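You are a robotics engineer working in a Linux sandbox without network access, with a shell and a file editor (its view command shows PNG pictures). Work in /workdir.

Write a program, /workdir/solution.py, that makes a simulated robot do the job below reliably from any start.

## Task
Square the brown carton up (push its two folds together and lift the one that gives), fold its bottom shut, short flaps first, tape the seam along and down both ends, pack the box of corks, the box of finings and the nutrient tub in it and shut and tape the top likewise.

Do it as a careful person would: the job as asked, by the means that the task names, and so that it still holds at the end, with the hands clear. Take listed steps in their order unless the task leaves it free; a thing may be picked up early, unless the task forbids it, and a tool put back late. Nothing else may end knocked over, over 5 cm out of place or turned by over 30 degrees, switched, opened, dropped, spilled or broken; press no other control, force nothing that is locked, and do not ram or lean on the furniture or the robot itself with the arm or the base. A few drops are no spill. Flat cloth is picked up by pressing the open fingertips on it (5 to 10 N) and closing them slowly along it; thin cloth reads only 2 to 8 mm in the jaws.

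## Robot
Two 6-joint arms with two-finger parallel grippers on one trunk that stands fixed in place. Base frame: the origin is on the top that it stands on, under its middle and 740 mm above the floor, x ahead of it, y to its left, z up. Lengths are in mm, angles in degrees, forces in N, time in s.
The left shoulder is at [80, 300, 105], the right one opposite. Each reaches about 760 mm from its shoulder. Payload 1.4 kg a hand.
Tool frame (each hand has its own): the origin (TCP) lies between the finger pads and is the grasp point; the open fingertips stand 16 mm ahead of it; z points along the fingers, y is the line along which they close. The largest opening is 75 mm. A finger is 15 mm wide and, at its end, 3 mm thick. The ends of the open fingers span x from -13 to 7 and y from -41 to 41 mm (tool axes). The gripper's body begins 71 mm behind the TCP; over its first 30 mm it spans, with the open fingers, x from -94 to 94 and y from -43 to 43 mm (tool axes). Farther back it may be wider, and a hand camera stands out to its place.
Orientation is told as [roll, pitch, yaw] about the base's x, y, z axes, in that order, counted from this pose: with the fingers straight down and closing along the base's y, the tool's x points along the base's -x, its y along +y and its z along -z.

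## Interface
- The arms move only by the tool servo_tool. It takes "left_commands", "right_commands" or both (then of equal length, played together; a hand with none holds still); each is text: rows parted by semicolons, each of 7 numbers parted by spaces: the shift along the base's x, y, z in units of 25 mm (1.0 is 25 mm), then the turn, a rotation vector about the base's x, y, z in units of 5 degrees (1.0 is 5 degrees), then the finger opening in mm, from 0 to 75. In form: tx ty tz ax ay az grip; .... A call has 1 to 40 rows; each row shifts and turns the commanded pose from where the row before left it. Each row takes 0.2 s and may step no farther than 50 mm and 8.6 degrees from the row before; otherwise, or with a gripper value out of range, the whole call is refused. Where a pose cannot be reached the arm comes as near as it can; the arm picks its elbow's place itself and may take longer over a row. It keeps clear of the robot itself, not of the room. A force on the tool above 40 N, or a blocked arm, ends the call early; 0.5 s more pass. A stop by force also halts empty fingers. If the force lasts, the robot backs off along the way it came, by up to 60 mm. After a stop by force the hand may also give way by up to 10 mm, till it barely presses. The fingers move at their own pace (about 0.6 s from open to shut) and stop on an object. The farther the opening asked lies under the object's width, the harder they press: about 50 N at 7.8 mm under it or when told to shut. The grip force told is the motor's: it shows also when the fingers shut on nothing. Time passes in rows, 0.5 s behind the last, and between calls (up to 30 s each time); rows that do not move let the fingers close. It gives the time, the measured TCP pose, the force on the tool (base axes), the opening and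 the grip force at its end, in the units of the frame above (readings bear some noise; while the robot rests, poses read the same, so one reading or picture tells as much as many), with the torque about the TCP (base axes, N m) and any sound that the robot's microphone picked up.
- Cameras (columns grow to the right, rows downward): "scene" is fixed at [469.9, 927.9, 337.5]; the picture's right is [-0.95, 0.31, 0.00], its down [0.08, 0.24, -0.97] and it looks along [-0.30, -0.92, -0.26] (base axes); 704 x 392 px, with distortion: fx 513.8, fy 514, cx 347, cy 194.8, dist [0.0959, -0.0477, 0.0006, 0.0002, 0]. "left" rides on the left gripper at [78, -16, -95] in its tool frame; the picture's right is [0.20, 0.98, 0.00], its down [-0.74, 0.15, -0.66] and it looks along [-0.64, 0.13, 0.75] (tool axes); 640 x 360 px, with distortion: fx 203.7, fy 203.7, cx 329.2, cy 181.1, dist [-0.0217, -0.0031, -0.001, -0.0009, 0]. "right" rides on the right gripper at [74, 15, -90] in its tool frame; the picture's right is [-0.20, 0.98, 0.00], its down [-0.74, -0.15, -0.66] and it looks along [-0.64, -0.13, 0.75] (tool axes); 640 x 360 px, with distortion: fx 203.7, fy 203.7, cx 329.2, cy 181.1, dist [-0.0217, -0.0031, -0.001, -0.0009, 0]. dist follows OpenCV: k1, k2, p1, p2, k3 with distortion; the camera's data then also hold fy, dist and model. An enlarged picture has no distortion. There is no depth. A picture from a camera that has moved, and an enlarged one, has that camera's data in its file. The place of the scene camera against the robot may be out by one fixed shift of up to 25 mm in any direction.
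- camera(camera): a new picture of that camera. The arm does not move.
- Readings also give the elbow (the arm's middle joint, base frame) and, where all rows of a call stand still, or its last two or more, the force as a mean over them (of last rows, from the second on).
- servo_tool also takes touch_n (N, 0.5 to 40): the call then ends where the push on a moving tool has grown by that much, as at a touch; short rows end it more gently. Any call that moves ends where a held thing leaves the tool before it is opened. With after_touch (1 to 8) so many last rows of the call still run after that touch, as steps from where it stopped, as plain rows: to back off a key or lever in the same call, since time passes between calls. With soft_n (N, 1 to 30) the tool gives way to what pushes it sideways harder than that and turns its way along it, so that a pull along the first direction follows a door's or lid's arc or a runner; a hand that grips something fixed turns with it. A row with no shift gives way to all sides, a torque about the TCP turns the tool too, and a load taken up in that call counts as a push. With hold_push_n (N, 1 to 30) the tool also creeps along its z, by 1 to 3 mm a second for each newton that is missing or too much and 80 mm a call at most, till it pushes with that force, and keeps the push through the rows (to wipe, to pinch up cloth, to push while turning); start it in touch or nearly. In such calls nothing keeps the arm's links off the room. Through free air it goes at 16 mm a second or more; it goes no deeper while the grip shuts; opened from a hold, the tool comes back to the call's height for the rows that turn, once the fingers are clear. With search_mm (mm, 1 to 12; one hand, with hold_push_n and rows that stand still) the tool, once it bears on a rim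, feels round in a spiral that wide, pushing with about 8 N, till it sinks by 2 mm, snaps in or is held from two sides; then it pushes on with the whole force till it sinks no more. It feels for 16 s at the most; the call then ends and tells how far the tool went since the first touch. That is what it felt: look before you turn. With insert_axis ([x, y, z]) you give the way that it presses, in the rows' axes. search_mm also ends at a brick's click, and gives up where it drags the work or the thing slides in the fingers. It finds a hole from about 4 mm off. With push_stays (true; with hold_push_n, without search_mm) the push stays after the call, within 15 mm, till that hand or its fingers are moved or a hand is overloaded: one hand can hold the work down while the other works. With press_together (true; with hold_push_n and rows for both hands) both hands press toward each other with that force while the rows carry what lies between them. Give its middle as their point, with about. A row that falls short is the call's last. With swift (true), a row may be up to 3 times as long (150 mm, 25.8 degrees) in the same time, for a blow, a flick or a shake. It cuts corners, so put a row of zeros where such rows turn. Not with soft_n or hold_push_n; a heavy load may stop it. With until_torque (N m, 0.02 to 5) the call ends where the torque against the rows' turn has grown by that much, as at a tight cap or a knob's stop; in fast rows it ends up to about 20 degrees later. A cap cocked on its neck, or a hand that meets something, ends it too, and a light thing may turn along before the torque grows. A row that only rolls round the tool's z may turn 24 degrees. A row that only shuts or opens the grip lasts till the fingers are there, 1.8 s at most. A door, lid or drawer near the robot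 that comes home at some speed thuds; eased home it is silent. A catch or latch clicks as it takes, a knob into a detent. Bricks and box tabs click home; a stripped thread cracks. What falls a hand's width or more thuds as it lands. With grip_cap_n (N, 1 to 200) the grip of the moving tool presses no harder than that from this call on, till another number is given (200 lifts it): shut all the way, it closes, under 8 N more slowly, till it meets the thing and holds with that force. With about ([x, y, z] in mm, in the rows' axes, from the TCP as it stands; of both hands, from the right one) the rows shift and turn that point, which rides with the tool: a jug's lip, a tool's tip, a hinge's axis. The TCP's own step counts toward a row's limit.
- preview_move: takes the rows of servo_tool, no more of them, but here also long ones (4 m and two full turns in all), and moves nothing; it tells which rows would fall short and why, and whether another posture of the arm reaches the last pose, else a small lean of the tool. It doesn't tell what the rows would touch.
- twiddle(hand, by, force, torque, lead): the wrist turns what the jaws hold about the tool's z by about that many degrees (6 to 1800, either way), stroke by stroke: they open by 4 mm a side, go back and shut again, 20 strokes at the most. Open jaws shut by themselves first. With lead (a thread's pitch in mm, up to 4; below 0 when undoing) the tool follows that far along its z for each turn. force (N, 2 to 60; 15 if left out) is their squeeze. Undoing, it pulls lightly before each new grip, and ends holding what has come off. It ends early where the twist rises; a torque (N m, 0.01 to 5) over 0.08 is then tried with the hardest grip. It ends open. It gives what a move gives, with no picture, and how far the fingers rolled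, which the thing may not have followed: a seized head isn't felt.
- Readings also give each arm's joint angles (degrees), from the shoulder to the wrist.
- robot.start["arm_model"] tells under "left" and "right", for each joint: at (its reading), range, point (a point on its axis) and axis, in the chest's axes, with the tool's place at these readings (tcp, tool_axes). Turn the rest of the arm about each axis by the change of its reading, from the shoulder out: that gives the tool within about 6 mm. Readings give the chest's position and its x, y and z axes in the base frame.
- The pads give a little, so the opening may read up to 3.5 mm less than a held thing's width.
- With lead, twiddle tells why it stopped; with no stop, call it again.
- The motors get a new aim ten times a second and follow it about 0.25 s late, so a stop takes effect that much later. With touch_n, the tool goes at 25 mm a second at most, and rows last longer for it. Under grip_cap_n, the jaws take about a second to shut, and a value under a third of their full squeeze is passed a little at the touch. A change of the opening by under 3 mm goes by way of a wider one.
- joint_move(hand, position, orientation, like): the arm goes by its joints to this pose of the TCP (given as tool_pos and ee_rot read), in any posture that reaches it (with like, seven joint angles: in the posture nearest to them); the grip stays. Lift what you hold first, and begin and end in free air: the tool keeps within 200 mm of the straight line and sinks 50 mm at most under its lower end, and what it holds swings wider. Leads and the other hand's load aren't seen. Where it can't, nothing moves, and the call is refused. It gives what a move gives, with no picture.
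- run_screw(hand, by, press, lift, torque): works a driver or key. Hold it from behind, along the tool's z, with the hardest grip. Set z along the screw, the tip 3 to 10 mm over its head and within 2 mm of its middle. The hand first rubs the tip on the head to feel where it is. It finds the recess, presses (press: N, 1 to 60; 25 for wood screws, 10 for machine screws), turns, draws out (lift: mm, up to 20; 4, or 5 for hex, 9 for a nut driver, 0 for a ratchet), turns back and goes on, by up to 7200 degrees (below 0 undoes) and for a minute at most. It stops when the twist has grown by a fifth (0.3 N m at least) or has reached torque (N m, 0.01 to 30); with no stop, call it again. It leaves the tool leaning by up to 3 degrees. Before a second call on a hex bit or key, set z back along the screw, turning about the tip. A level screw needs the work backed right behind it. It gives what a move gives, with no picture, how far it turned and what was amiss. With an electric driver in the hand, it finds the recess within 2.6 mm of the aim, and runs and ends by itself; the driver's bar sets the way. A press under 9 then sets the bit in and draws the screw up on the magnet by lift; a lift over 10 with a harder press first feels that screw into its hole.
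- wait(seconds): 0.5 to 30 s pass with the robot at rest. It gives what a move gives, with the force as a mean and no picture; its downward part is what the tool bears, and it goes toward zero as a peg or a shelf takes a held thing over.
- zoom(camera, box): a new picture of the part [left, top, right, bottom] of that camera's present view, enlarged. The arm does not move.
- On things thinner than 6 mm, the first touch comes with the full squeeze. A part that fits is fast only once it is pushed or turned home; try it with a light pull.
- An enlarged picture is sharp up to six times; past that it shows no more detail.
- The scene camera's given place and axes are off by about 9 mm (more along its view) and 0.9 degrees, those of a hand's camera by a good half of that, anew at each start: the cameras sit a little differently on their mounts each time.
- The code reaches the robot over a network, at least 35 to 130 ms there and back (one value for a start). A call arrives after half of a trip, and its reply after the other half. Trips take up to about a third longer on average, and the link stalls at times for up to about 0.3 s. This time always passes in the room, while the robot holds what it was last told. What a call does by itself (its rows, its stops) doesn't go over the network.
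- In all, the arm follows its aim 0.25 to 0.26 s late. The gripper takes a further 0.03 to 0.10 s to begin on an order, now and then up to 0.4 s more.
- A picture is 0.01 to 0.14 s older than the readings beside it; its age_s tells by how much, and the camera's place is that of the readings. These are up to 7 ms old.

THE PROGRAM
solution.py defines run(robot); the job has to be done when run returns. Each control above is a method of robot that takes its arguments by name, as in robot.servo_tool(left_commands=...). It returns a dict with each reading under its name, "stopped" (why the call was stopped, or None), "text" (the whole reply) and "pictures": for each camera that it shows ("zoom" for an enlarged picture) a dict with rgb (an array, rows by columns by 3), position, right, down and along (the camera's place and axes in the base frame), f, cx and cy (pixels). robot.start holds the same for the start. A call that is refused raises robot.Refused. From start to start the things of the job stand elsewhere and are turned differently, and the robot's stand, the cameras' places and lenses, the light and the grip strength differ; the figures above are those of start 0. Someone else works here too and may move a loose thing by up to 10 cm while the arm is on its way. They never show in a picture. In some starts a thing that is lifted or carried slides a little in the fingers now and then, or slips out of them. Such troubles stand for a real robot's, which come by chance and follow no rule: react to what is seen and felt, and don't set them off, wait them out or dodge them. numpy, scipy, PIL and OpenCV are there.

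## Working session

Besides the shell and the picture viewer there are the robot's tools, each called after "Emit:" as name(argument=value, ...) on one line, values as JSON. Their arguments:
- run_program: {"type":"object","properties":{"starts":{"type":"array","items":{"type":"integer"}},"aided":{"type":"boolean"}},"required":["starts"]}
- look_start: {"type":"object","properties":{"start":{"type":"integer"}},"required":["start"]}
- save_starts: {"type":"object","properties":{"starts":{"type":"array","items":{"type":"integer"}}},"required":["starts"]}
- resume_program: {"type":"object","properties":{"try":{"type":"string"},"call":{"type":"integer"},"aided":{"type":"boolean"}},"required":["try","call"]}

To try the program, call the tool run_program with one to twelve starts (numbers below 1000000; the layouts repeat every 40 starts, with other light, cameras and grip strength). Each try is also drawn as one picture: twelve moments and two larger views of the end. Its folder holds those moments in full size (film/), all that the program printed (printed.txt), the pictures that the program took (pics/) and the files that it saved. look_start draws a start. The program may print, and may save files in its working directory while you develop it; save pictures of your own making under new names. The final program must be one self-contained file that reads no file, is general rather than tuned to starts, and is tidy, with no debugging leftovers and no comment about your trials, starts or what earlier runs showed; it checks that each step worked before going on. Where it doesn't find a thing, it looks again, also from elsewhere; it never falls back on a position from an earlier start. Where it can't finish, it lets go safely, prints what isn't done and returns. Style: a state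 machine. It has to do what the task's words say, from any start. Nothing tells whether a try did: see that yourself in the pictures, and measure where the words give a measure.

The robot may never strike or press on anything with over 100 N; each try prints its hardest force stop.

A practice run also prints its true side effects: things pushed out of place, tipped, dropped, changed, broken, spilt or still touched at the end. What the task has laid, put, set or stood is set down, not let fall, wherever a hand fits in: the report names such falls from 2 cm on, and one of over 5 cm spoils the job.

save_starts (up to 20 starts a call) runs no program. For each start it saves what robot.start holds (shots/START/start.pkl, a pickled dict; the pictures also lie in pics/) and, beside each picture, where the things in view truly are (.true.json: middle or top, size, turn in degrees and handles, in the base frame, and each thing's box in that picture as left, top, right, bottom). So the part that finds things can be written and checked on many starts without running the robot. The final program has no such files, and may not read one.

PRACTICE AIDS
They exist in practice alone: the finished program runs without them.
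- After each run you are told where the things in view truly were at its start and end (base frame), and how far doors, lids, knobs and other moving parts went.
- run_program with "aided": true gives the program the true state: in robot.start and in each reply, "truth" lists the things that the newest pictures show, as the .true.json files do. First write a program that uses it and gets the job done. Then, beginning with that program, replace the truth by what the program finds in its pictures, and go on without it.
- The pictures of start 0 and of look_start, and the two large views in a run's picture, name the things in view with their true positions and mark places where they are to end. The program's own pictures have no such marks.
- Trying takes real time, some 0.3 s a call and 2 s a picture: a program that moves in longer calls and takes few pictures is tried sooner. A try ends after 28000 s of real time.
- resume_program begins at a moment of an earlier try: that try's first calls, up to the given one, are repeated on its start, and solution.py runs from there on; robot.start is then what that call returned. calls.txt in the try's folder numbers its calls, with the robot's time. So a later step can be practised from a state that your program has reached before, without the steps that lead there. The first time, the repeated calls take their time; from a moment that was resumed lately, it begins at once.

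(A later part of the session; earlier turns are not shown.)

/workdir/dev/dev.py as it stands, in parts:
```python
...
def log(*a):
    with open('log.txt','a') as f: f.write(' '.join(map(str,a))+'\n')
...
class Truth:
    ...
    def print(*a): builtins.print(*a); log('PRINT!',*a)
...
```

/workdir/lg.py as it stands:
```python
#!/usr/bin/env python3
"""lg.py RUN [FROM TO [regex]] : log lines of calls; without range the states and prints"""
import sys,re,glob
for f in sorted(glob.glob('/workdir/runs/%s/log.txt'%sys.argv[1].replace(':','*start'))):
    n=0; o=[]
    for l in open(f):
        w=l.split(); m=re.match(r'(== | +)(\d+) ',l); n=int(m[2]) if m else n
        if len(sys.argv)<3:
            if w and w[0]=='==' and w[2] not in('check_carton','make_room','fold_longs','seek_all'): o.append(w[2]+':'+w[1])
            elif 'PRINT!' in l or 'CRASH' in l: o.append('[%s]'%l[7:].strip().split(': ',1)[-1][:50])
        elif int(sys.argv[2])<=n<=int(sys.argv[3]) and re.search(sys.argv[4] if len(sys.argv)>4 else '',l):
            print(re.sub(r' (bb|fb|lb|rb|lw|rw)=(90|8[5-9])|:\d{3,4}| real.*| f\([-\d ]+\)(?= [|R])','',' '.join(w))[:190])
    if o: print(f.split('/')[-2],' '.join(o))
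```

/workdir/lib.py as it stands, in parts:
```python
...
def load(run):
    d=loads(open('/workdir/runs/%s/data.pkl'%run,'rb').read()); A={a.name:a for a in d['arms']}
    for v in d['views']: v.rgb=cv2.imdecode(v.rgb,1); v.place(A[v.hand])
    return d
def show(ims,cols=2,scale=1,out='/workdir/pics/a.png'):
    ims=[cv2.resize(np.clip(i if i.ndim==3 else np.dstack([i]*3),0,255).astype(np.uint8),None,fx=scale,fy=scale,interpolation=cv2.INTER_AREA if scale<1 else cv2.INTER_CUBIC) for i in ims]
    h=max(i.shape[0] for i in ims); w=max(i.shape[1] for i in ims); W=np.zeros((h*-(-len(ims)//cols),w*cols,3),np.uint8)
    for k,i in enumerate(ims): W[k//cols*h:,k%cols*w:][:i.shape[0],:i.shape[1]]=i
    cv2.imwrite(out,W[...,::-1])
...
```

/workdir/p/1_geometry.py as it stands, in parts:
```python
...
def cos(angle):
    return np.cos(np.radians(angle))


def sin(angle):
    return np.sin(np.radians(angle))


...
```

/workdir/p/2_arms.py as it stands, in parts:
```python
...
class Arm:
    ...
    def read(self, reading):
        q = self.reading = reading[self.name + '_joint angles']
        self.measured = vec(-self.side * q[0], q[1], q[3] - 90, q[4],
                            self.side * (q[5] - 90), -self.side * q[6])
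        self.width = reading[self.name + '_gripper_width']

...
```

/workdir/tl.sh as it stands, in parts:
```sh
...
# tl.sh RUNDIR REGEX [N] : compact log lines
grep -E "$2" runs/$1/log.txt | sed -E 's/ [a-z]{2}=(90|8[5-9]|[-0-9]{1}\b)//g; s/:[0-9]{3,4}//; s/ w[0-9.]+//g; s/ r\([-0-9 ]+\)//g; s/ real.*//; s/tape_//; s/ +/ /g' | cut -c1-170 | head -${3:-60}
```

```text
truly, at the start (base frame, mm): box of corks middle [117.0, -53.0, 30.0], turned -99.0 degrees; brown carton inside top [380.0, 192.0, 91.0], turned 90.0 degrees; box of finings middle [386.0, -103.0, 40.0], turned 46.0 degrees; nutrient tub middle [173.0, 105.0, 44.0], turned -7.0 degrees; brown carton back bottom flap middle [424.0, 342.0, 23.0], turned to 0.0 degrees (shut 90.0, open 0.0); brown carton back wall middle [335.0, 341.0, 23.0], turned to 178.0 degrees (shut 90.0, open 0.0); packing board middle [315.0, 266.0, 6.0], turned 90.0 degrees; brown carton front bottom flap middle [425.0, 192.0, 14.0], turned to 0.0 degrees (shut 90.0, open 0.0); brown carton left bottom flap middle [421.0, 157.0, 20.0], turned to 0.0 degrees (shut 90.0, open 0.0); brown carton left wall middle [336.0, 156.0, 20.0], turned to 2.0 degrees (shut 90.0, open 0.0); brown carton back top flap middle [246.0, 341.0, 23.0], turned to 0.0 degrees (shut 90.0, open 0.0); brown carton front top flap middle [247.0, 191.0, 14.0], turned to 0.0 degrees (shut 90.0, open 0.0); brown carton left top flap middle [251.0, 156.0, 20.0], turned to 0.0 degrees (shut 90.0, open 0.0); red tape gun middle [310.0, 579.0, 41.0], turned -175.0 degrees
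truly, at the end (base frame, mm): brown carton middle [334.0, -205.0, 163.0], turned 167.0 degrees; brown carton front top flap middle [354.0, -119.0, 174.0], turned to -0.4 degrees (shut 90.0, open 0.0); brown carton right top flap middle [241.0, -88.0, 101.0], turned to -0.0 degrees (shut 90.0, open 0.0); brown carton front bottom flap middle [317.0, -277.0, 127.0], turned to 43.8 degrees (shut 90.0, open 0.0); brown carton left top flap middle [459.0, -137.0, 94.0], turned to 0.3 degrees (shut 90.0, open 0.0); red tape gun middle [295.0, 581.0, 41.0], turned -175.0 degrees; brown carton back top flap middle [348.0, -98.0, 23.0], turned to 1.2 degrees (shut 90.0, open 0.0); brown carton back wall middle [328.0, -184.0, 11.0], turned to 92.6 degrees (shut 90.0, open 0.0); packing board middle [315.0, 266.0, 6.0], turned 90.0 degrees
truly, parts that move: brown carton back bottom flap turns from 90 (shut) to 0 (open) degrees: 0 at the start, -1.7 to 90.3 on the way, 50.1 at the end; brown carton back wall turns from 90 (shut) to 0 (open) degrees: 178 at the start, 45 to 178 on the way, 92.6 at the end; brown carton front bottom flap turns from 90 (shut) to 0 (open) degrees: 0 at the start, 0 to 90.3 on the way, 43.8 at the end; brown carton left bottom flap turns from 90 (shut) to 0 (open) degrees: 0 at the start, 0 to 148.2 on the way, 88.6 at the end; brown carton left wall turns from 90 (shut) to 0 (open) degrees: 2 at the start, 2 to 135 on the way, 87.4 at the end; brown carton back top flap turns from 90 (shut) to 0 (open) degrees: 0 at the start, 0 to 2 on the way, 1.2 at the end; brown carton front top flap turns from 90 (shut) to 0 (open) degrees: 0 at the start, -0.4 to 1.3 on the way, -0.4 at the end; brown carton left top flap turns from 90 (shut) to 0 (open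) degrees: 0 at the start, 0 to 0.4 on the way, 0.3 at the end
tape_seam: the roller of the tape gun does not follow the carton
seek_all: the carton is not to be seen
seek_all: the carton is not to be seen
seek_all: the carton is not to be seen
seek_all: the carton is not to be seen
seek_all: the carton is not to be seen
seek_all: the carton is not to be seen
STOPPED at recover

start 3004: the program ran to its end; ended at 1206 s after 629 calls; force stops 0; side effects: none; picture: runs/070_start3004/film.png
truly, at the start (base frame, mm): brown carton middle [351.0, 89.0, 14.0], turned 88.0 degrees; box of corks middle [195.0, -210.0, 37.0], turned -132.0 degrees; brown carton inside top [396.0, 87.0, 91.0], turned 88.0 degrees; box of finings middle [321.0, -211.0, 40.0], turned -127.0 degrees; nutrient tub middle [272.0, -82.0, 44.0], turned 13.0 degrees; brown carton right wall middle [359.0, 274.0, 16.0], turned to 2.0 degrees (shut 90.0, open 0.0); brown carton right bottom flap middle [444.0, 270.0, 16.0], turned to -0.0 degrees (shut 90.0, open 0.0); brown carton back wall middle [357.0, 239.0, 23.0], turned to 178.0 degrees (shut 90.0, open 0.0); brown carton back bottom flap middle [446.0, 235.0, 23.0], turned to 0.0 degrees (shut 90.0, open 0.0); brown carton right top flap middle [274.0, 278.0, 16.0], turned to -0.0 degrees (shut 90.0, open 0.0); brown carton back top flap middle [269.0, 243.0, 23.0], turned to 0.0 degrees (shut 90.0, open 0.0); packing board middle [334.0, 165.0, 6.0], turned 88.0 degrees; red tape gun middle [344.0, 478.0, 41.0], turned -177.0 degrees; brown carton front bottom flap middle [440.0, 85.0, 14.0], turned to 0.0 degrees (shut 90.0, open 0.0); brown carton left wall middle [350.0, 54.0, 20.0], turned to 2.0 degrees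 (shut 90.0, open 0.0); brown carton left bottom flap middle [435.0, 50.0, 20.0], turned to 0.0 degrees (shut 90.0, open 0.0)
truly, at the end (base frame, mm): brown carton middle [301.0, 129.0, 64.0], turned 11.0 degrees; red tape gun middle [342.0, 479.0, 41.0], turned -177.0 degrees; brown carton front top flap middle [308.0, 91.0, 115.0], turned to 90.2 degrees (shut 90.0, open 0.0); packing board middle [334.0, 165.0, 6.0], turned 88.0 degrees; brown carton right top flap middle [390.0, 67.0, 111.0], turned to 90.0 degrees (shut 90.0, open 0.0); brown carton left top flap middle [245.0, 41.0, 111.0], turned to 90.0 degrees (shut 90.0, open 0.0); brown carton front bottom flap middle [308.0, 91.0, 14.0], turned to 90.0 degrees (shut 90.0, open 0.0); brown carton right wall middle [428.0, 75.0, 64.0], turned to 88.1 degrees (shut 90.0, open 0.0); brown carton back top flap middle [328.0, 16.0, 115.0], turned to 90.3 degrees (shut 90.0, open 0.0); brown carton back wall middle [335.0, -21.0, 64.0], turned to 91.9 degrees (shut 90.0, open 0.0); brown carton right bottom flap middle [390.0, 67.0, 17.0], turned to 89.7 degrees (shut 90.0, open 0.0); brown carton left wall middle [208.0, 32.0, 64.0], turned to 88.1 degrees (shut 90.0, open 0.0); brown carton back bottom flap middle [328.0, 16.0, 14.0], turned to 90.0 degrees (shut 90.0, open 0.0)
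truly, parts that move: brown carton right wall turns from 90 (shut) to 0 (open) degrees: 2 at the start, 2 to 135 on the way, 88.1 at the end; brown carton right bottom flap turns from 90 (shut) to 0 (open) degrees: -0 at the start, -0 to 145.2 on the way, 89.7 at the end; brown carton back wall turns from 90 (shut) to 0 (open) degrees: 178 at the start, 45 to 178 on the way, 91.9 at the end; brown carton back bottom flap turns from 90 (shut) to 0 (open) degrees: 0 at the start, -1.6 to 90.3 on the way, 90 at the end; brown carton right top flap turns from 90 (shut) to 0 (open) degrees: -0 at the start, -0 to 149.7 on the way, 90 at the end; brown carton back top flap turns from 90 (shut) to 0 (open) degrees: 0 at the start, -0.3 to 90.3 on the way, 90.3 at the end; brown carton front bottom flap turns from 90 (shut) to 0 (open) degrees: 0 at the start, 0 to 90.4 on the way, 90 at the end; brown carton left wall turns from 90 (shut) to 0 (open) degrees: 2 at the start, 2 to 135 on the way, 88.1 at the end
The job is done.

start 3030: the program ran to its end; ended at 2051 s after 1115 calls; force stops 0; side effects: none; picture: runs/070_start3030/film.png
truly, at the start (base frame, mm): box of corks middle [180.0, -114.0, 37.0], turned -135.0 degrees; brown carton inside top [400.0, 164.0, 91.0], turned 91.0 degrees; box of finings middle [370.0, -57.0, 40.0], turned 170.0 degrees; nutrient tub middle [438.0, -131.0, 44.0], turned -148.0 degrees; brown carton back bottom flap middle [442.0, 314.0, 23.0], turned to 0.0 degrees (shut 90.0, open 0.0); brown carton back wall middle [353.0, 313.0, 23.0], turned to 178.0 degrees (shut 90.0, open 0.0); packing board middle [334.0, 237.0, 6.0], turned 91.0 degrees; brown carton back top flap middle [264.0, 311.0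, 23.0], turned to 0.0 degrees (shut 90.0, open 0.0); brown carton front bottom flap middle [445.0, 165.0, 14.0], turned to 0.0 degrees (shut 90.0, open 0.0); brown carton left bottom flap middle [441.0, 129.0, 20.0], turned to 0.0 degrees (shut 90.0, open 0.0); brown carton left wall middle [357.0, 128.0, 20.0], turned to 2.0 degrees (shut 90.0, open 0.0); brown carton front top flap middle [267.0, 161.0, 14.0], turned to 0.0 degrees (shut 90.0, open 0.0); brown carton left top flap middle [272.0, 126.0, 20.0], turned to 0.0 degrees (shut 90.0, open 0.0); red tape gun middle [324.0, 550.0, 41.0], turned -174.0 degrees
truly, at the end (base frame, mm): brown carton middle [307.0, 127.0, 64.0], turned 10.0 degrees; red tape gun middle [323.0, 551.0, 41.0], turned -173.0 degrees; brown carton back top flap middle [331.0, 14.0, 115.0], turned to 90.3 degrees (shut 90.0, open 0.0); brown carton back wall middle [338.0, -24.0, 64.0], turned to 91.8 degrees (shut 90.0, open 0.0); brown carton left top flap middle [250.0, 40.0, 111.0], turned to 90.0 degrees (shut 90.0, open 0.0); brown carton right top flap middle [395.0, 64.0, 111.0], turned to 90.0 degrees (shut 90.0, open 0.0); brown carton front top flap middle [313.0, 89.0, 115.0], turned to 90.1 degrees (shut 90.0, open 0.0); brown carton left wall middle [212.0, 32.0, 64.0], turned to 88.2 degrees (shut 90.0, open 0.0); brown carton right wall middle [432.0, 71.0, 64.0], turned to 88.2 degrees (shut 90.0, open 0.0); brown carton front bottom flap middle [313.0, 89.0, 14.0], turned to 90.0 degrees (shut 90.0, open 0.0); packing board middle [334.0, 237.0, 6.0], turned 91.0 degrees
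truly, parts that move: brown carton back bottom flap turns from 90 (shut) to 0 (open) degrees: 0 at the start, -1 to 90.4 on the way, 90 at the end; brown carton back wall turns from 90 (shut) to 0 (open) degrees: 178 at the start, 45 to 178 on the way, 91.8 at the end; brown carton back top flap turns from 90 (shut) to 0 (open) degrees: 0 at the start, -0.5 to 90.3 on the way, 90.3 at the end; brown carton front bottom flap turns from 90 (shut) to 0 (open) degrees: 0 at the start, -0.5 to 90.5 on the way, 90 at the end; brown carton left bottom flap turns from 90 (shut) to 0 (open) degrees: 0 at the start, 0 to 148.1 on the way, 89.7 at the end; brown carton left wall turns from 90 (shut) to 0 (open) degrees: 2 at the start, 2 to 135 on the way, 88.2 at the end; brown carton front top flap turns from 90 (shut) to 0 (open) degrees: 0 at the start, -0.5 to 90.4 on the way, 90.1 at the end; brown carton left top flap turns from 90 (shut) to 0 (open) degrees: 0 at the start, -1.4 to 118.1 on the way, 90 at the end
make_room: the nutrient tub does not seem to be where it was
make_room: a move ended early (stopped in row 6 (right hand): the held thing left the tool; the commanded pose is now the measured one)
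pack: a move ended early (stopped in row 13 (right hand): the held thing left the tool; the commanded pose is now the measured one)
pack: the nutrient tub does not seem to be where it was
pack: the nutrient tub is not to be seen
tape_seam: the roller of the tape gun does not follow the carton
STOPPED at make_room

start 3007: the program ran to its end; ended at 1217 s after 630 calls; force stops 0; side effects: none; picture: runs/070_start3007/film.png
truly, at the start (base frame, mm): brown carton middle [361.0, 81.0, 14.0], turned 163.0 degrees; box of corks middle [289.0, -248.0, 37.0], turned 57.0 degrees; brown carton inside top [375.0, 123.0, 91.0], turned 163.0 degrees; box of finings middle [119.0, -147.0, 34.0], turned 145.0 degrees; nutrient tub middle [290.0, -102.0, 44.0], turned 178.0 degrees; brown carton front bottom flap middle [388.0, 165.0, 14.0], turned to 0.0 degrees (shut 90.0, open 0.0); brown carton left bottom flap middle [420.0, 151.0, 20.0], turned to 0.0 degrees (shut 90.0, open 0.0); red tape gun middle [342.0, 453.0, 41.0], turned -178.0 degrees; brown carton back bottom flap middle [245.0, 211.0, 23.0], turned to 0.0 degrees (shut 90.0, open 0.0); packing board middle [331.0, 140.0, 6.0], turned 87.0 degrees; brown carton right bottom flap middle [210.0, 217.0, 16.0], turned to -0.0 degrees (shut 90.0, open 0.0); brown carton left wall middle [395.0, 70.0, 20.0], turned to 2.0 degrees (shut 90.0, open 0.0); brown carton back wall middle [218.0, 126.0, 23.0], turned to 178.0 degrees (shut 90.0, open 0.0); brown carton left top flap middle [369.0, -11.0, 20.0], turned to 0.0 degrees (shut 90.0, open 0.0); brown carton front top flap middle [335.0, -4.0, 14.0], turned to 0.0 degrees (shut 90.0, open 0.0); brown carton back top flap middle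 [192.0, 41.0, 23.0], turned to 0.0 degrees (shut 90.0, open 0.0)
truly, at the end (base frame, mm): brown carton middle [301.0, 117.0, 64.0], turned 12.0 degrees; red tape gun middle [340.0, 454.0, 41.0], turned -178.0 degrees; brown carton front top flap middle [309.0, 80.0, 115.0], turned to 90.2 degrees (shut 90.0, open 0.0); packing board middle [331.0, 140.0, 6.0], turned 87.0 degrees; brown carton right top flap middle [392.0, 57.0, 110.0], turned to 91.6 degrees (shut 90.0, open 0.0); brown carton left top flap middle [247.0, 28.0, 111.0], turned to 90.0 degrees (shut 90.0, open 0.0); brown carton front bottom flap middle [309.0, 80.0, 14.0], turned to 90.0 degrees (shut 90.0, open 0.0); brown carton right wall middle [429.0, 65.0, 64.0], turned to 88.2 degrees (shut 90.0, open 0.0); brown carton back top flap middle [329.0, 5.0, 115.0], turned to 90.3 degrees (shut 90.0, open 0.0); brown carton back wall middle [337.0, -32.0, 64.0], turned to 91.8 degrees (shut 90.0, open 0.0); brown carton left wall middle [210.0, 19.0, 64.0], turned to 88.2 degrees (shut 90.0, open 0.0)
truly, parts that move: brown carton front bottom flap turns from 90 (shut) to 0 (open) degrees: 0 at the start, -0.5 to 90.6 on the way, 90 at the end; brown carton left bottom flap turns from 90 (shut) to 0 (open) degrees: 0 at the start, 0 to 148.2 on the way, 89.7 at the end; brown carton back bottom flap turns from 90 (shut) to 0 (open) degrees: 0 at the start, -1.4 to 90.4 on the way, 90 at the end; brown carton right bottom flap turns from 90 (shut) to 0 (open) degrees: -0 at the start, -0.2 to 148.5 on the way, 89.7 at the end; brown carton left wall turns from 90 (shut) to 0 (open) degrees: 2 at the start, 2 to 135 on the way, 88.2 at the end; brown carton back wall turns from 90 (shut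) to 0 (open) degrees: 178 at the start, 45 to 178 on the way, 91.8 at the end; brown carton left top flap turns from 90 (shut) to 0 (open) degrees: 0 at the start, -1.4 to 116.3 on the way, 90 at the end; brown carton front top flap turns from 90 (shut) to 0 (open) degrees: 0 at the start, -0.4 to 90.5 on the way, 90.2 at the end
The job is done.

start 3000: the program ran to its end; ended at 1267 s after 666 calls; force stops 0; side effects: none; picture: runs/070_start3000/film.png
truly, at the start (base frame, mm): brown carton middle [325.0, 113.0, 14.0], turned 107.0 degrees; box of corks middle [290.0, -106.0, 37.0], turned -18.0 degrees; brown carton inside top [367.0, 126.0, 91.0], turned 107.0 degrees; box of finings middle [509.0, -98.0, 18.0], turned 102.0 degrees; nutrient tub middle [186.0, -96.0, 44.0], turned 87.0 degrees; brown carton back bottom flap middle [367.0, 282.0, 23.0], turned to 0.0 degrees (shut 90.0, open 0.0); brown carton right bottom flap middle [353.0, 315.0, 16.0], turned to -0.0 degrees (shut 90.0, open 0.0); brown carton back wall middle [282.0, 257.0, 23.0], turned to 178.0 degrees (shut 90.0, open 0.0); brown carton right wall middle [272.0, 291.0, 16.0], turned to 2.0 degrees (shut 90.0, open 0.0); packing board middle [306.0, 205.0, 6.0], turned 88.0 degrees; brown carton front bottom flap middle [410.0, 139.0, 14.0], turned to 0.0 degrees (shut 90.0, open 0.0); brown carton left bottom flap middle [416.0, 104.0, 20.0], turned to 0.0 degrees (shut 90.0, open 0.0); brown carton back top flap middle [197.0, 232.0, 23.0], turned to 0.0 degrees (shut 90.0, open 0.0); brown carton right top flap middle [190.0, 266.0, 16.0], turned to -0.0 degrees (shut 90.0, open 0.0); brown carton left wall middle [335.0, 80.0, 20.0], turned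 to 2.0 degrees (shut 90.0, open 0.0); red tape gun middle [314.0, 518.0, 41.0], turned -177.0 degrees
truly, at the end (base frame, mm): brown carton middle [299.0, 122.0, 64.0], turned 11.0 degrees; packing board middle [305.0, 205.0, 6.0], turned 88.0 degrees; brown carton front top flap middle [306.0, 85.0, 115.0], turned to 90.2 degrees (shut 90.0, open 0.0); red tape gun middle [312.0, 517.0, 41.0], turned -179.0 degrees; brown carton right top flap middle [389.0, 60.0, 109.0], turned to 92.8 degrees (shut 90.0, open 0.0); brown carton front bottom flap middle [306.0, 85.0, 14.0], turned to 90.0 degrees (shut 90.0, open 0.0); brown carton right wall middle [426.0, 68.0, 64.0], turned to 88.1 degrees (shut 90.0, open 0.0); brown carton back top flap middle [326.0, 10.0, 115.0], turned to 90.3 degrees (shut 90.0, open 0.0); brown carton back wall middle [333.0, -28.0, 64.0], turned to 91.9 degrees (shut 90.0, open 0.0); brown carton left wall middle [206.0, 26.0, 64.0], turned to 88.1 degrees (shut 90.0, open 0.0)
truly, parts that move: brown carton back bottom flap turns from 90 (shut) to 0 (open) degrees: 0 at the start, -1 to 90.4 on the way, 90 at the end; brown carton right bottom flap turns from 90 (shut) to 0 (open) degrees: -0 at the start, -0 to 146.6 on the way, 89.7 at the end; brown carton back wall turns from 90 (shut) to 0 (open) degrees: 178 at the start, 45 to 178 on the way, 91.9 at the end; brown carton right wall turns from 90 (shut) to 0 (open) degrees: 2 at the start, 2 to 135 on the way, 88.1 at the end; brown carton front bottom flap turns from 90 (shut) to 0 (open) degrees: 0 at the start, -0.4 to 90.4 on the way, 90 at the end; brown carton left bottom flap turns from 90 (shut) to 0 (open) degrees: 0 at the start, 0 to 147.8 on the way, 89.7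 at the end; brown carton back top flap turns from 90 (shut) to 0 (open) degrees: 0 at the start, -2.5 to 90.3 on the way, 90.3 at the end; brown carton right top flap turns from 90 (shut) to 0 (open) degrees: -0 at the start, -0 to 154.3 on the way, 92.8 at the end
take_gun: the tape gun has slid toward the fingertips
The job is done.

start 3011: the program ran to its end; ended at 1329 s after 711 calls; force stops 0; side effects: none; picture: runs/070_start3011/film.png
truly, at the start (base frame, mm): brown carton middle [348.0, -25.0, 14.0], turned 89.0 degrees; box of corks middle [232.0, -215.0, 37.0], turned -86.0 degrees; brown carton inside top [392.0, -26.0, 91.0], turned 89.0 degrees; box of finings middle [322.0, -229.0, 40.0], turned 103.0 degrees; nutrient tub middle [421.0, -181.0, 44.0], turned -148.0 degrees; red tape gun middle [329.0, 363.0, 41.0], turned -176.0 degrees; brown carton right bottom flap middle [435.0, 159.0, 16.0], turned to -0.0 degrees (shut 90.0, open 0.0); brown carton right wall middle [350.0, 160.0, 16.0], turned to 2.0 degrees (shut 90.0, open 0.0); brown carton back wall middle [350.0, 125.0, 23.0], turned to 178.0 degrees (shut 90.0, open 0.0); brown carton back bottom flap middle [438.0, 124.0, 23.0], turned to 0.0 degrees (shut 90.0, open 0.0); brown carton back top flap middle [261.0, 126.0, 23.0], turned to 0.0 degrees (shut 90.0, open 0.0); brown carton left bottom flap middle [432.0, -61.0, 20.0], turned to 0.0 degrees (shut 90.0, open 0.0); brown carton left wall middle [347.0, -60.0, 20.0], turned to 2.0 degrees (shut 90.0, open 0.0); packing board middle [329.0, 50.0, 6.0], turned 89.0 degrees; brown carton left top flap middle [262.0, -59.0, 20.0], turned to 0.0 degrees (shut 90.0, open 0.0); brown carton front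 bottom flap middle [436.0, -26.0, 14.0], turned to 0.0 degrees (shut 90.0, open 0.0)
truly, at the end (base frame, mm): brown carton middle [298.0, 128.0, 64.0], turned 12.0 degrees; red tape gun middle [313.0, 360.0, 41.0], turned -175.0 degrees; brown carton front top flap middle [306.0, 91.0, 115.0], turned to 90.2 degrees (shut 90.0, open 0.0); brown carton right top flap middle [390.0, 68.0, 111.0], turned to 90.5 degrees (shut 90.0, open 0.0); brown carton left top flap middle [245.0, 39.0, 111.0], turned to 89.9 degrees (shut 90.0, open 0.0); brown carton front bottom flap middle [306.0, 91.0, 14.0], turned to 90.0 degrees (shut 90.0, open 0.0); brown carton right wall middle [427.0, 77.0, 64.0], turned to 87.7 degrees (shut 90.0, open 0.0); brown carton back top flap middle [328.0, 16.0, 115.0], turned to 90.1 degrees (shut 90.0, open 0.0); brown carton left wall middle [208.0, 30.0, 64.0], turned to 87.7 degrees (shut 90.0, open 0.0); packing board middle [328.0, 50.0, 6.0], turned 89.0 degrees; brown carton back wall middle [336.0, -21.0, 64.0], turned to 92.3 degrees (shut 90.0, open 0.0)
truly, parts that move: brown carton right bottom flap turns from 90 (shut) to 0 (open) degrees: -0 at the start, -0 to 148.6 on the way, 89.7 at the end; brown carton right wall turns from 90 (shut) to 0 (open) degrees: 2 at the start, 2 to 135 on the way, 87.7 at the end; brown carton back wall turns from 90 (shut) to 0 (open) degrees: 178 at the start, 45 to 178 on the way, 92.3 at the end; brown carton back bottom flap turns from 90 (shut) to 0 (open) degrees: 0 at the start, -1 to 90.3 on the way, 90 at the end; brown carton back top flap turns from 90 (shut) to 0 (open) degrees: 0 at the start, 0 to 90.3 on the way, 90.1 at the end; brown carton left bottom flap turns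 from 90 (shut) to 0 (open) degrees: 0 at the start, 0 to 148.5 on the way, 89.7 at the end; brown carton left wall turns from 90 (shut) to 0 (open) degrees: 2 at the start, 2 to 135 on the way, 87.7 at the end; brown carton left top flap turns from 90 (shut) to 0 (open) degrees: 0 at the start, -1.4 to 116.1 on the way, 89.9 at the end
The job is done.
```

```bash
cd /workdir; for s in 3031 3033 3038 3029 3030; do echo == $s; grep -B9 -m1 "does not follow" runs/070_start$s/log.txt | sed -E 's/:[0-9]+//; s/ f\([^)]*\)//g; s/ w2[0-9.]+//; s/R\([^|]*//; s/\|.*C/C/' | cut -c1-110 | grep -v "^==\|PRINT"; done
```

```text
== 3031
   >> left hand out of reach, approached as far as the arm can: row 1 (row 1: the arm would meet the other arm
  334 tape_seam L(187 35 185) e(-60 16 -22) r(4 12 -4) F(0 0 -8) C(309 53 138) y13  
  335 tape_seam L(187 35 184) e(-60 16 -22) r(4 12 -5) F(0 0 -8) C(309 53 138) y13  
  336 tape_seam L(187 35 184) e(-60 16 -22) r(4 12 -5) F(0 0 -8) C(309 53 138) y13  
   >> left hand out of reach, approached as far as the arm can: row 2 (row 2: the arm would meet the other arm
  337 tape_seam L(187 35 184) e(-72 13 -22) r(4 12 -5) F(0 0 -8) C(309 53 138) y13  
  338 tape_seam L(187 35 184) e(-72 13 -22) r(4 12 -5) F(0 0 -8) C(309 53 138) y13  
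  339 tape_seam L(187 35 184) e(-72 13 -22) r(4 12 -5) F(0 0 -8) C(309 53 138) y13  
  340 tape_seam L(188 35 184) e(-72 13 -23) r(4 12 -5) F(0 0 -8) C(309 53 138) y13  
== 3033
  330 tape_seam L(191 30 183) e(-61 15 -22) r(4 11 -6) F(0 0 -8) C(312 52 138) y12  
  331 tape_seam L(191 30 183) e(-61 15 -22) r(4 11 -6) F(0 0 -8) C(312 52 138) y12  
  332 tape_seam L(192 30 183) e(-60 15 -22) r(4 11 -6) F(0 0 -8) C(312 52 138) y12  
  333 tape_seam L(191 30 183) e(-61 15 -22) r(4 11 -6) F(0 0 -8) C(312 52 138) y12  
   >> the right forearm leant on something, up to 4 N
  334 tape_seam L(191 35 184) e(-73 17 -22) r(4 12 -8) F(0 0 -8) C(312 52 138) y12  
  335 tape_seam L(191 35 183) e(-73 17 -22) r(4 12 -8) F(0 0 -8) C(312 52 138) y12  
  336 tape_seam L(191 35 184) e(-73 17 -21) r(4 12 -8) F(0 0 -8) C(312 52 138) y12  
  337 tape_seam L(191 35 184) e(-73 17 -21) r(4 12 -8) F(0 0 -8) C(312 52 138) y12  
== 3038
  392 tape_seam L(197 25 199) e(-52 3 -4) r(1 7 -4) F(0 0 -8) C(313 50 138) y12  
  393 tape_seam L(197 25 199) e(-52 4 -4) r(1 7 -4) F(0 0 -8) C(313 50 138) y12  
  394 tape_seam L(197 25 199) e(-52 5 -4) r(1 7 -4) F(0 0 -8) C(313 50 138) y12  
   >> left hand out of reach, approached as far as the arm can: row 2 (row 2: the arm would meet the other arm
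  395 tape_seam L(196 29 198) e(-65 7 -5) r(1 8 -5) F(0 0 -8) C(313 50 138) y12  
   >> left hand out of reach, approached as far as the arm can: row 1 (row 1: the arm would meet the other arm
  396 tape_seam L(196 29 198) e(-66 10 -5) r(1 8 -5) F(0 0 -8) C(313 50 138) y12  
  397 tape_seam L(196 29 198) e(-67 10 -5) r(1 8 -5) F(0 0 -8) C(313 50 138) y12  
  398 tape_seam L(196 29 198) e(-66 11 -5) r(1 8 -5) F(0 0 -8) C(313 50 138) y12  
== 3029
  364 tape_seam C(343 -19 138) y-6  
  365 tape_seam L(213 33 170) e(-47 16 -31) r(4 10 -3) F(0 0 -8) C(343 -19 138) y-6  
  366 tape_seam L(213 34 171) e(-53 14 -30) r(4 11 -4) F(0 0 -8) C(343 -19 138) y-6   NEAR!1
  367 tape_seam L(214 35 171) e(-60 14 -30) r(4 12 -5) F(0 0 -8) C(343 -19 138) y-6   NEAR!-1
  368 tape_seam L(215 36 172) e(-64 14 -29) r(4 13 -6) F(0 0 -8) C(343 -19 138) y-7   NEAR!-3
  369 tape_seam L(221 40 180) e(-83 12 -21) r(3 16 -8) F(0 0 -8) C(343 -19 138) y-7   NEAR!-9
  370 tape_seam L(222 40 181) e(-81 12 -20) r(3 16 -8) F(0 0 -8) C(343 -19 138) y-7   NEAR!-9
  371 tape_seam L(221 40 181) e(-82 12 -20) r(3 16 -8) F(0 0 -8) C(343 -19 138) y-7   NEAR!-9
  372 tape_seam L(221 40 181) e(-82 12 -20) r(3 16 -8) F(0 0 -8) C(343 -19 138) y-7   NEAR!-9
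== 3030
  1065 tape_seam L(336 52 129) e(-26 1 2) r(0 5 -2) F(0 0 -8) C(322 51 64) y9 rip  NEAR!-5
  1066 tape_seam L(360 55 129) e(-27 1 2) r(0 5 -2) F(0 0 -8) C(322 51 64) y9 rip, rip  NEAR!3
  1067 tape_seam L(391 60 129) e(-20 2 2) r(0 4 -2) F(0 0 -8) C(322 51 64) y9 rip  NEAR!3
  1068 tape_seam L(416 64 128) e(-20 1 1) r(0 4 -2) F(0 0 -8) C(322 51 64) y9 rip, rip 
    # fit_held_gun 190 28 -13 s0.83 0s
  1071 tape_seam L(433 67 128) e(-10 2 1) r(0 2 -1) F(0 0 -7) C(322 51 64) y9  
  1072 tape_seam L(445 70 91) e(8 6 -36) r(1 0 -1) F(0 0 -7) C(322 51 64) y9  
  1073 tape_seam L(443 68 93) e(13 5 -34) r(1 -1 -1) F(0 0 -7) C(322 51 64) y9  
  1074 tape_seam L(443 67 91) e(20 4 -36) r(2 -3 1) F(0 0 -7) C(322 51 64) y9  
```

```bash
cd /workdir && F(){ ./lg.py $1 $2 $3 | sed -E 's/ w2[0-9.]+//; s/R\([^|]*//; s/\|.*C/C/; s/tape_//' | cut -c1-100; }; F 070:3031 318 331; echo; F 070:3038 380 390;echo; F 070:3029 336 362; echo; F 067:3023 329 339
```

```text
318 near_end L(192 28 206) e(-11 1 -2) r(0 2 -2) C(309 53 138) y13
319 near_end L(192 29 204) e(-16 3 -4) r(1 3 -2) C(309 53 138) y13
320 near_end L(192 27 206) e(-20 2 -4) r(1 3 -2) C(309 53 138) y13
321 near_end L(193 30 206) e(-32 2 -4) r(1 6 -3) C(309 53 138) y13
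322 near_end L(194 29 206) e(-36 3 -5) r(1 6 -4) C(309 53 138) y13
323 near_end L(194 29 206) e(-36 5 -5) r(1 6 -4) C(309 53 138) y13
324 near_end L(193 27 206) e(-37 4 -6) r(1 6 -3) C(309 53 138) y13
== 324 seam t=625
325 seam L(196 26 200) e(-35 4 -6) r(1 7 -3) F(0 0 -3) C(309 53 138) y13
326 seam L(196 26 199) e(-36 4 -7) r(1 7 -3) F(0 0 -3) C(309 53 138) y13
327 seam L(196 26 199) e(-36 4 -7) r(1 7 -3) F(0 0 -3) C(309 53 138) y13
328 seam L(196 26 199) e(-36 4 -7) r(1 7 -3) F(0 0 -3) C(309 53 138) y13
329 seam L(195 28 198) e(-39 5 -8) r(1 7 -4) F(0 0 -7) C(309 53 138) y13
330 seam L(195 28 199) e(-39 6 -8) r(1 7 -4) F(0 0 -7) C(309 53 138) y13
331 seam L(195 28 198) e(-40 7 -8) r(1 7 -4) F(0 0 -7) C(309 53 138) y13

380 near_end L(196 26 207) e(-36 2 -1) r(1 6 -4) C(313 50 138) y12
381 near_end L(196 25 207) e(-37 3 -1) r(1 6 -4) C(313 50 138) y12
382 near_end L(196 24 207) e(-37 3 -1) r(1 6 -4) C(313 50 138) y12
== 382 seam t=714
383 seam L(198 23 199) e(-36 2 -3) r(1 7 -3) F(0 0 -3) C(313 50 138) y12
384 seam L(197 22 199) e(-37 0 -3) r(1 7 -3) F(0 0 -3) C(313 50 138) y12
385 seam L(198 22 199) e(-36 0 -3) r(1 7 -3) F(0 0 -3) C(313 50 138) y12
386 seam L(197 23 199) e(-36 -1 -3) r(1 7 -4) F(0 0 -3) C(313 50 138) y12
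>> left hand out of reach, approached as far as the arm can: row 2 (row 2: the arm would meet the ot
387 seam L(198 25 199) e(-39 0 -3) r(1 7 -4) F(0 0 -7) C(313 50 138) y12
388 seam L(197 25 199) e(-39 1 -3) r(1 7 -4) F(0 0 -7) C(313 50 138) y12
389 seam L(198 25 198) e(-39 2 -4) r(1 7 -4) F(0 0 -7) C(313 50 138) y12
390 seam L(198 25 198) e(-39 3 -4) r(1 7 -4) F(0 0 -7) C(313 50 138) y12
>> left hand out of reach, approached as far as the arm can: row 1 (row 1: the arm would meet the ot

336 near_end L(192 16 195) e(0 -1 0) r(0 0 0) F(1 0 0) C(313 52 138) y12
337 near_end L(192 22 205) e(0 1 0) r(0 0 0) C(313 52 138) y12
338 near_end L(193 24 206) e(-8 1 -2) r(0 1 -1) C(313 52 138) y12
339 near_end L(193 24 207) e(-13 1 -2) r(0 2 -2) C(312 52 138) y12
340 near_end L(194 25 207) e(-17 1 -2) r(0 3 -2) C(312 52 138) y12
341 near_end L(195 25 205) e(-21 2 -4) r(1 3 -2) C(312 52 138) y12
342 near_end L(197 27 204) e(-32 3 -6) r(1 5 -3) C(312 53 138) y12
343 near_end L(197 27 204) e(-35 4 -8) r(1 6 -4) C(312 53 138) y12
344 near_end L(197 25 204) e(-35 5 -9) r(1 7 -3) C(312 53 138) y12
345 near_end L(197 25 205) e(-36 5 -10) r(2 7 -3) C(312 53 138) y12
== 345 seam t=669
346 seam L(197 24 200) e(-36 6 -10) r(2 7 -3) F(0 0 -3) C(312 52 138) y12
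347 seam L(197 24 200) e(-37 6 -11) r(2 7 -3) F(0 0 -3) C(312 52 138) y12
348 seam L(197 24 200) e(-37 7 -11) r(2 7 -3) F(0 0 -3) C(312 52 138) y12
349 seam L(197 23 200) e(-37 6 -11) r(2 7 -3) F(0 0 -3) C(312 53 138) y12
350 seam L(197 24 199) e(-40 6 -11) r(2 7 -4) F(0 0 -7) C(312 53 138) y12
351 seam L(197 24 199) e(-40 6 -11) r(2 7 -4) F(0 0 -7) C(312 53 138) y12
352 seam L(197 24 199) e(-40 6 -11) r(2 7 -4) F(0 0 -7) C(312 53 138) y12
353 seam L(197 24 199) e(-40 6 -12) r(2 7 -4) F(0 0 -7) C(312 53 138) y12
354 seam L(198 26 199) e(-51 6 -12) r(2 9 -5) F(0 0 -8) C(312 53 138) y12
355 seam L(198 26 199) e(-51 7 -12) r(2 9 -5) F(0 0 -8) C(312 53 138) y12
356 seam L(198 25 199) e(-52 8 -12) r(2 9 -5) F(0 0 -8) C(312 53 138) y12
357 seam L(198 24 199) e(-52 8 -12) r(2 10 -5) F(0 0 -8) C(312 53 138) y12
358 seam L(199 25 199) e(-62 6 -11) r(2 11 -6) F(0 0 -8) C(312 53 138) y12
359 seam L(200 25 199) e(-62 7 -12) r(2 11 -6) F(0 0 -8) C(312 53 138) y12
360 seam L(199 25 199) e(-62 7 -12) r(2 11 -6) F(0 0 -8) C(313 53 138) y12
361 seam L(199 25 199) e(-62 7 -12) r(2 11 -6) F(0 0 -8) C(313 53 138) y12
362 seam L(198 19 198) e(-48 5 -3) r(1 8 -4) F(0 0 -4) C(313 53 138) y12

329 near_end L(193 31 174) e(-1 4 -6) r(1 0 0) F(6 1 0) C(310 54 138) y13 rip
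# fit_held_gun 186 27 -8 s0.84 0s
332 near_end L(190 28 182) e(-4 2 -4) r(0 1 0) F(2 0 0) C(310 54 138) y13
333 near_end L(192 23 197) e(3 -2 3) r(0 -1 1) F(1 0 0) C(310 54 138) y13
334 near_end L(189 29 204) e(0 0 1) r(0 0 0) C(310 54 138) y13
335 near_end L(195 32 206) e(-4 2 0) r(0 0 -1) C(310 54 138) y12
336 near_end L(208 32 208) e(-2 0 1) r(0 0 0) C(310 54 138) y12
== 336 seam t=682
337 seam L(212 31 204) e(1 -1 3) r(-1 -1 -1) F(0 0 -3) C(309 54 138) y13 rip
338 seam L(214 34 203) e(2 -1 2) r(0 -1 -1) F(0 0 -7) C(309 54 138) y13
339 seam L(219 36 202) e(-4 -1 1) r(0 0 -1) F(0 0 -8) C(309 54 138) y12
```

```bash
cd /workdir && cat > t2.py <<'E'
import glob,re,sys,numpy as np
for f in sorted(g for p in sys.argv[1:] for g in glob.glob('runs/%s*/log.txt'%p)):
    o=[]; on=0; fit=''
    for l in open(f):
        if 'fit_held_gun' in l: fit=' '.join(l.split()[2:5])
        m=re.match(r'\s+\d+ tape_(near_end|seam):\d+ L\(([^)]*)\) e\(([^)]*)\) r\(([^)]*)\) w\S+( F\(([^)]*)\))?.*C\(([^)]*)\) y(\S+)',l)
        if not m: continue
        L,e,r,C=[np.array(m[i].split(),float) for i in (2,3,4,7)]; y=np.radians(float(m[8])); d=L-C
        x=d[0]*np.cos(y)+d[1]*np.sin(y); z=L[2]-(118 if C[2]<100 else 192)
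        if m[1]=='near_end' and z>6 and not m[5]:
            if not on: o.append('\n'+f[14:18]+(' top' if C[2]<100 else ' bot')+' ['+fit+']'); on=1; k=0
            k+=1
            if k<7: o.append('%d,%d(%d)'%(x,z,e[0]))
        if m[1]=='seam' and on and m[6] and m[6].endswith('-8'): o.append('| n%d on top %d,%d'%(k,x,z)); on=0
    print(*o,end='')
E
python3 t2.py 067 070
```

```text
3020 bot [186 27 -10] -125,11(-3) -121,12(-9) -114,17(-6) -100,17(-1) | n4 on top -90,12 
3020 top [185 28 -11] -124,10(0) -117,13(-2) -107,18(-2) | n3 on top -91,12
3021 bot [186 27 -6] -119,8(0) -110,14(-1) -99,15(1) | n3 on top -94,13 
3021 top [185 28 -10] -116,12(4) -110,16(2) -100,14(3) | n3 on top -96,13 
3021 top [187 27 -9] -120,11(5) -113,14(2) -102,15(3) | n3 on top -98,13 
3021 top [185 27 -8] -119,11(3) -112,16(1) -101,15(2) | n3 on top -97,13
3022 bot [185 27 -8] -122,10(-2) -118,15(-7) -102,18(-1) | n3 on top -92,12 
3022 top [186 26 -10] -125,9(1) -118,15(-2) -109,17(-3) | n3 on top -93,12
3023 bot [186 27 -8] -123,12(0) -117,14(-4) -104,16(-2) | n3 on top -91,10 
3023 top [184 29 -11] -119,8(-4) -111,13(-4) -100,17(-2) | n3 on top -89,11
3024 bot [190 27 0] -123,13(1) -115,16(0) -103,17(1) | n3 on top -96,14 
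3024 top [185 27 -11] -124,11(1) -114,16(0) -105,17(0) | n3 on top -96,14
3027 bot [185 27 -7] -122,9(0) -115,12(-4) -100,15(0) | n3 on top -91,11 
3027 top [186 28 -8] -124,7(-1) -118,10(-5) -102,16(-2) | n3 on top -95,11
3028 bot [186 28 -10] -122,16(2) -124,11(0) -114,18(1) -105,17(1) | n4 on top -94,14 
3028 top [185 27 -11] -123,12(1) -116,15(-2) -104,18(-1) | n3 on top -92,13
3000 bot [184 28 -10] -121,11(2) -113,15(0) -103,16(0) | n3 on top -93,13 
3000 top [184 27 -11] -122,8(-2) -114,16(-2) -106,17(-4) | n3 on top -90,13
3004 bot [182 28 -10] -124,8(-3) -114,15(-5) -100,16(-1) | n3 on top -91,11 
3004 top [182 29 -9] -122,14(2) -111,16(2) -105,17(-1) | n3 on top -93,12
3007 bot [187 27 -9] -124,13(0) -119,15(-7) -118,16(-10) -117,16(-13) -117,15(-16) -93,19(-2) | n9 on top -90,13 
3007 top [185 28 -10] -124,15(0) -119,14(-5) -116,16(-5) -103,20(-3) -101,19(1) | n5 on top -92,14
3009 bot [183 29 -12] -120,7(-1) -113,13(-5) -96,16(0) | n3 on top -91,12 
3009 top [186 27 -9] -120,13(1) -113,15(-1) -101,16(0) | n3 on top -93,13
3011 bot [189 29 1] -124,11(-1) -116,13(-4) -104,16(-2) | n3 on top -91,11 
3011 top [186 29 -2] -124,8(0) -118,10(-5) -114,13(-4) -104,15(-3) | n4 on top -92,11
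3029 bot [191 27 -4] -124,13(0) -123,14(-8) -122,15(-13) -121,15(-17) -120,13(-21) -117,12(-32) | n9 on top -117,7
3030 bot [191 28 -12] -122,11(4) -116,12(0) -103,16(1) | n3 on top -99,12 
3030 top [189 28 -14] -121,12(5) -114,13(2) -103,16(3) | n3 on top -97,11
3031 bot [187 27 -9] -122,13(1) -120,15(-7) -119,14(-11) -119,12(-16) -119,14(-20) -118,14(-32) | n9 on top -121,-7 
3031 bot [189 27 -3] -124,11(-1) -116,14(-3) -104,16(-2) | n3 on top -94,11 
3031 top [186 27 -11] -124,12(-1) -116,13(-3) -104,17(-2) | n3 on top -91,12
3032 bot [184 29 -11] -122,12(0) -113,17(-2) -102,16(-1) | n3 on top -91,12 
3032 top [187 27 -3] -126,13(-1) -116,15(-2) -107,17(-4) | n3 on top -91,13
3033 bot [186 27 -7] -120,16(2) -120,11(2) -118,15(-5) -118,14(-9) -117,16(-12) -117,16(-16) | n10 on top -122,-9 
3033 bot [186 29 -10] -120,15(2) -114,16(-1) -101,18(1) | n3 on top -94,14 
3033 top [186 28 -9] -121,8(-1) -117,13(-5) -110,15(-10) -107,17(-11) | n4 on top -84,13
3037 bot [185 28 -8] -125,10(-1) -118,16(-3) -106,17(-2) | n3 on top -87,12 
3037 top [184 29 -10] -124,10(-1) -118,14(-4) -108,17(-5) | n3 on top -88,13
3038 bot [191 27 -4] -125,14(0) -122,15(-8) -122,14(-13) -121,14(-18) -120,14(-22) -119,16(-34) | n9 on top -117,6 
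3038 bot [188 27 -5] -123,8(-2) -115,16(-4) -103,17(-3) | n3 on top -91,13 
3038 top [186 26 -10] -125,13(0) -120,13(-5) -108,17(-5) | n3 on top -90,13
```

```bash
cd /workdir && cat > t.py <<'E'
exec(open('lib.py').read())
d=load('070_start3031')
V=[v for v in d['views'] if v.state in('tape_near_end','tape_seam')][:2]
ims=[v.rgb for v in V]+[cv2.imread(f)[...,::-1] for f in ('runs/070_start3031/z0341.jpg','runs/070_start3038/z0399.jpg')]
show(ims,2,1)
E
OMP_NUM_THREADS=1 python3 t.py
```

```text
(no output)
```

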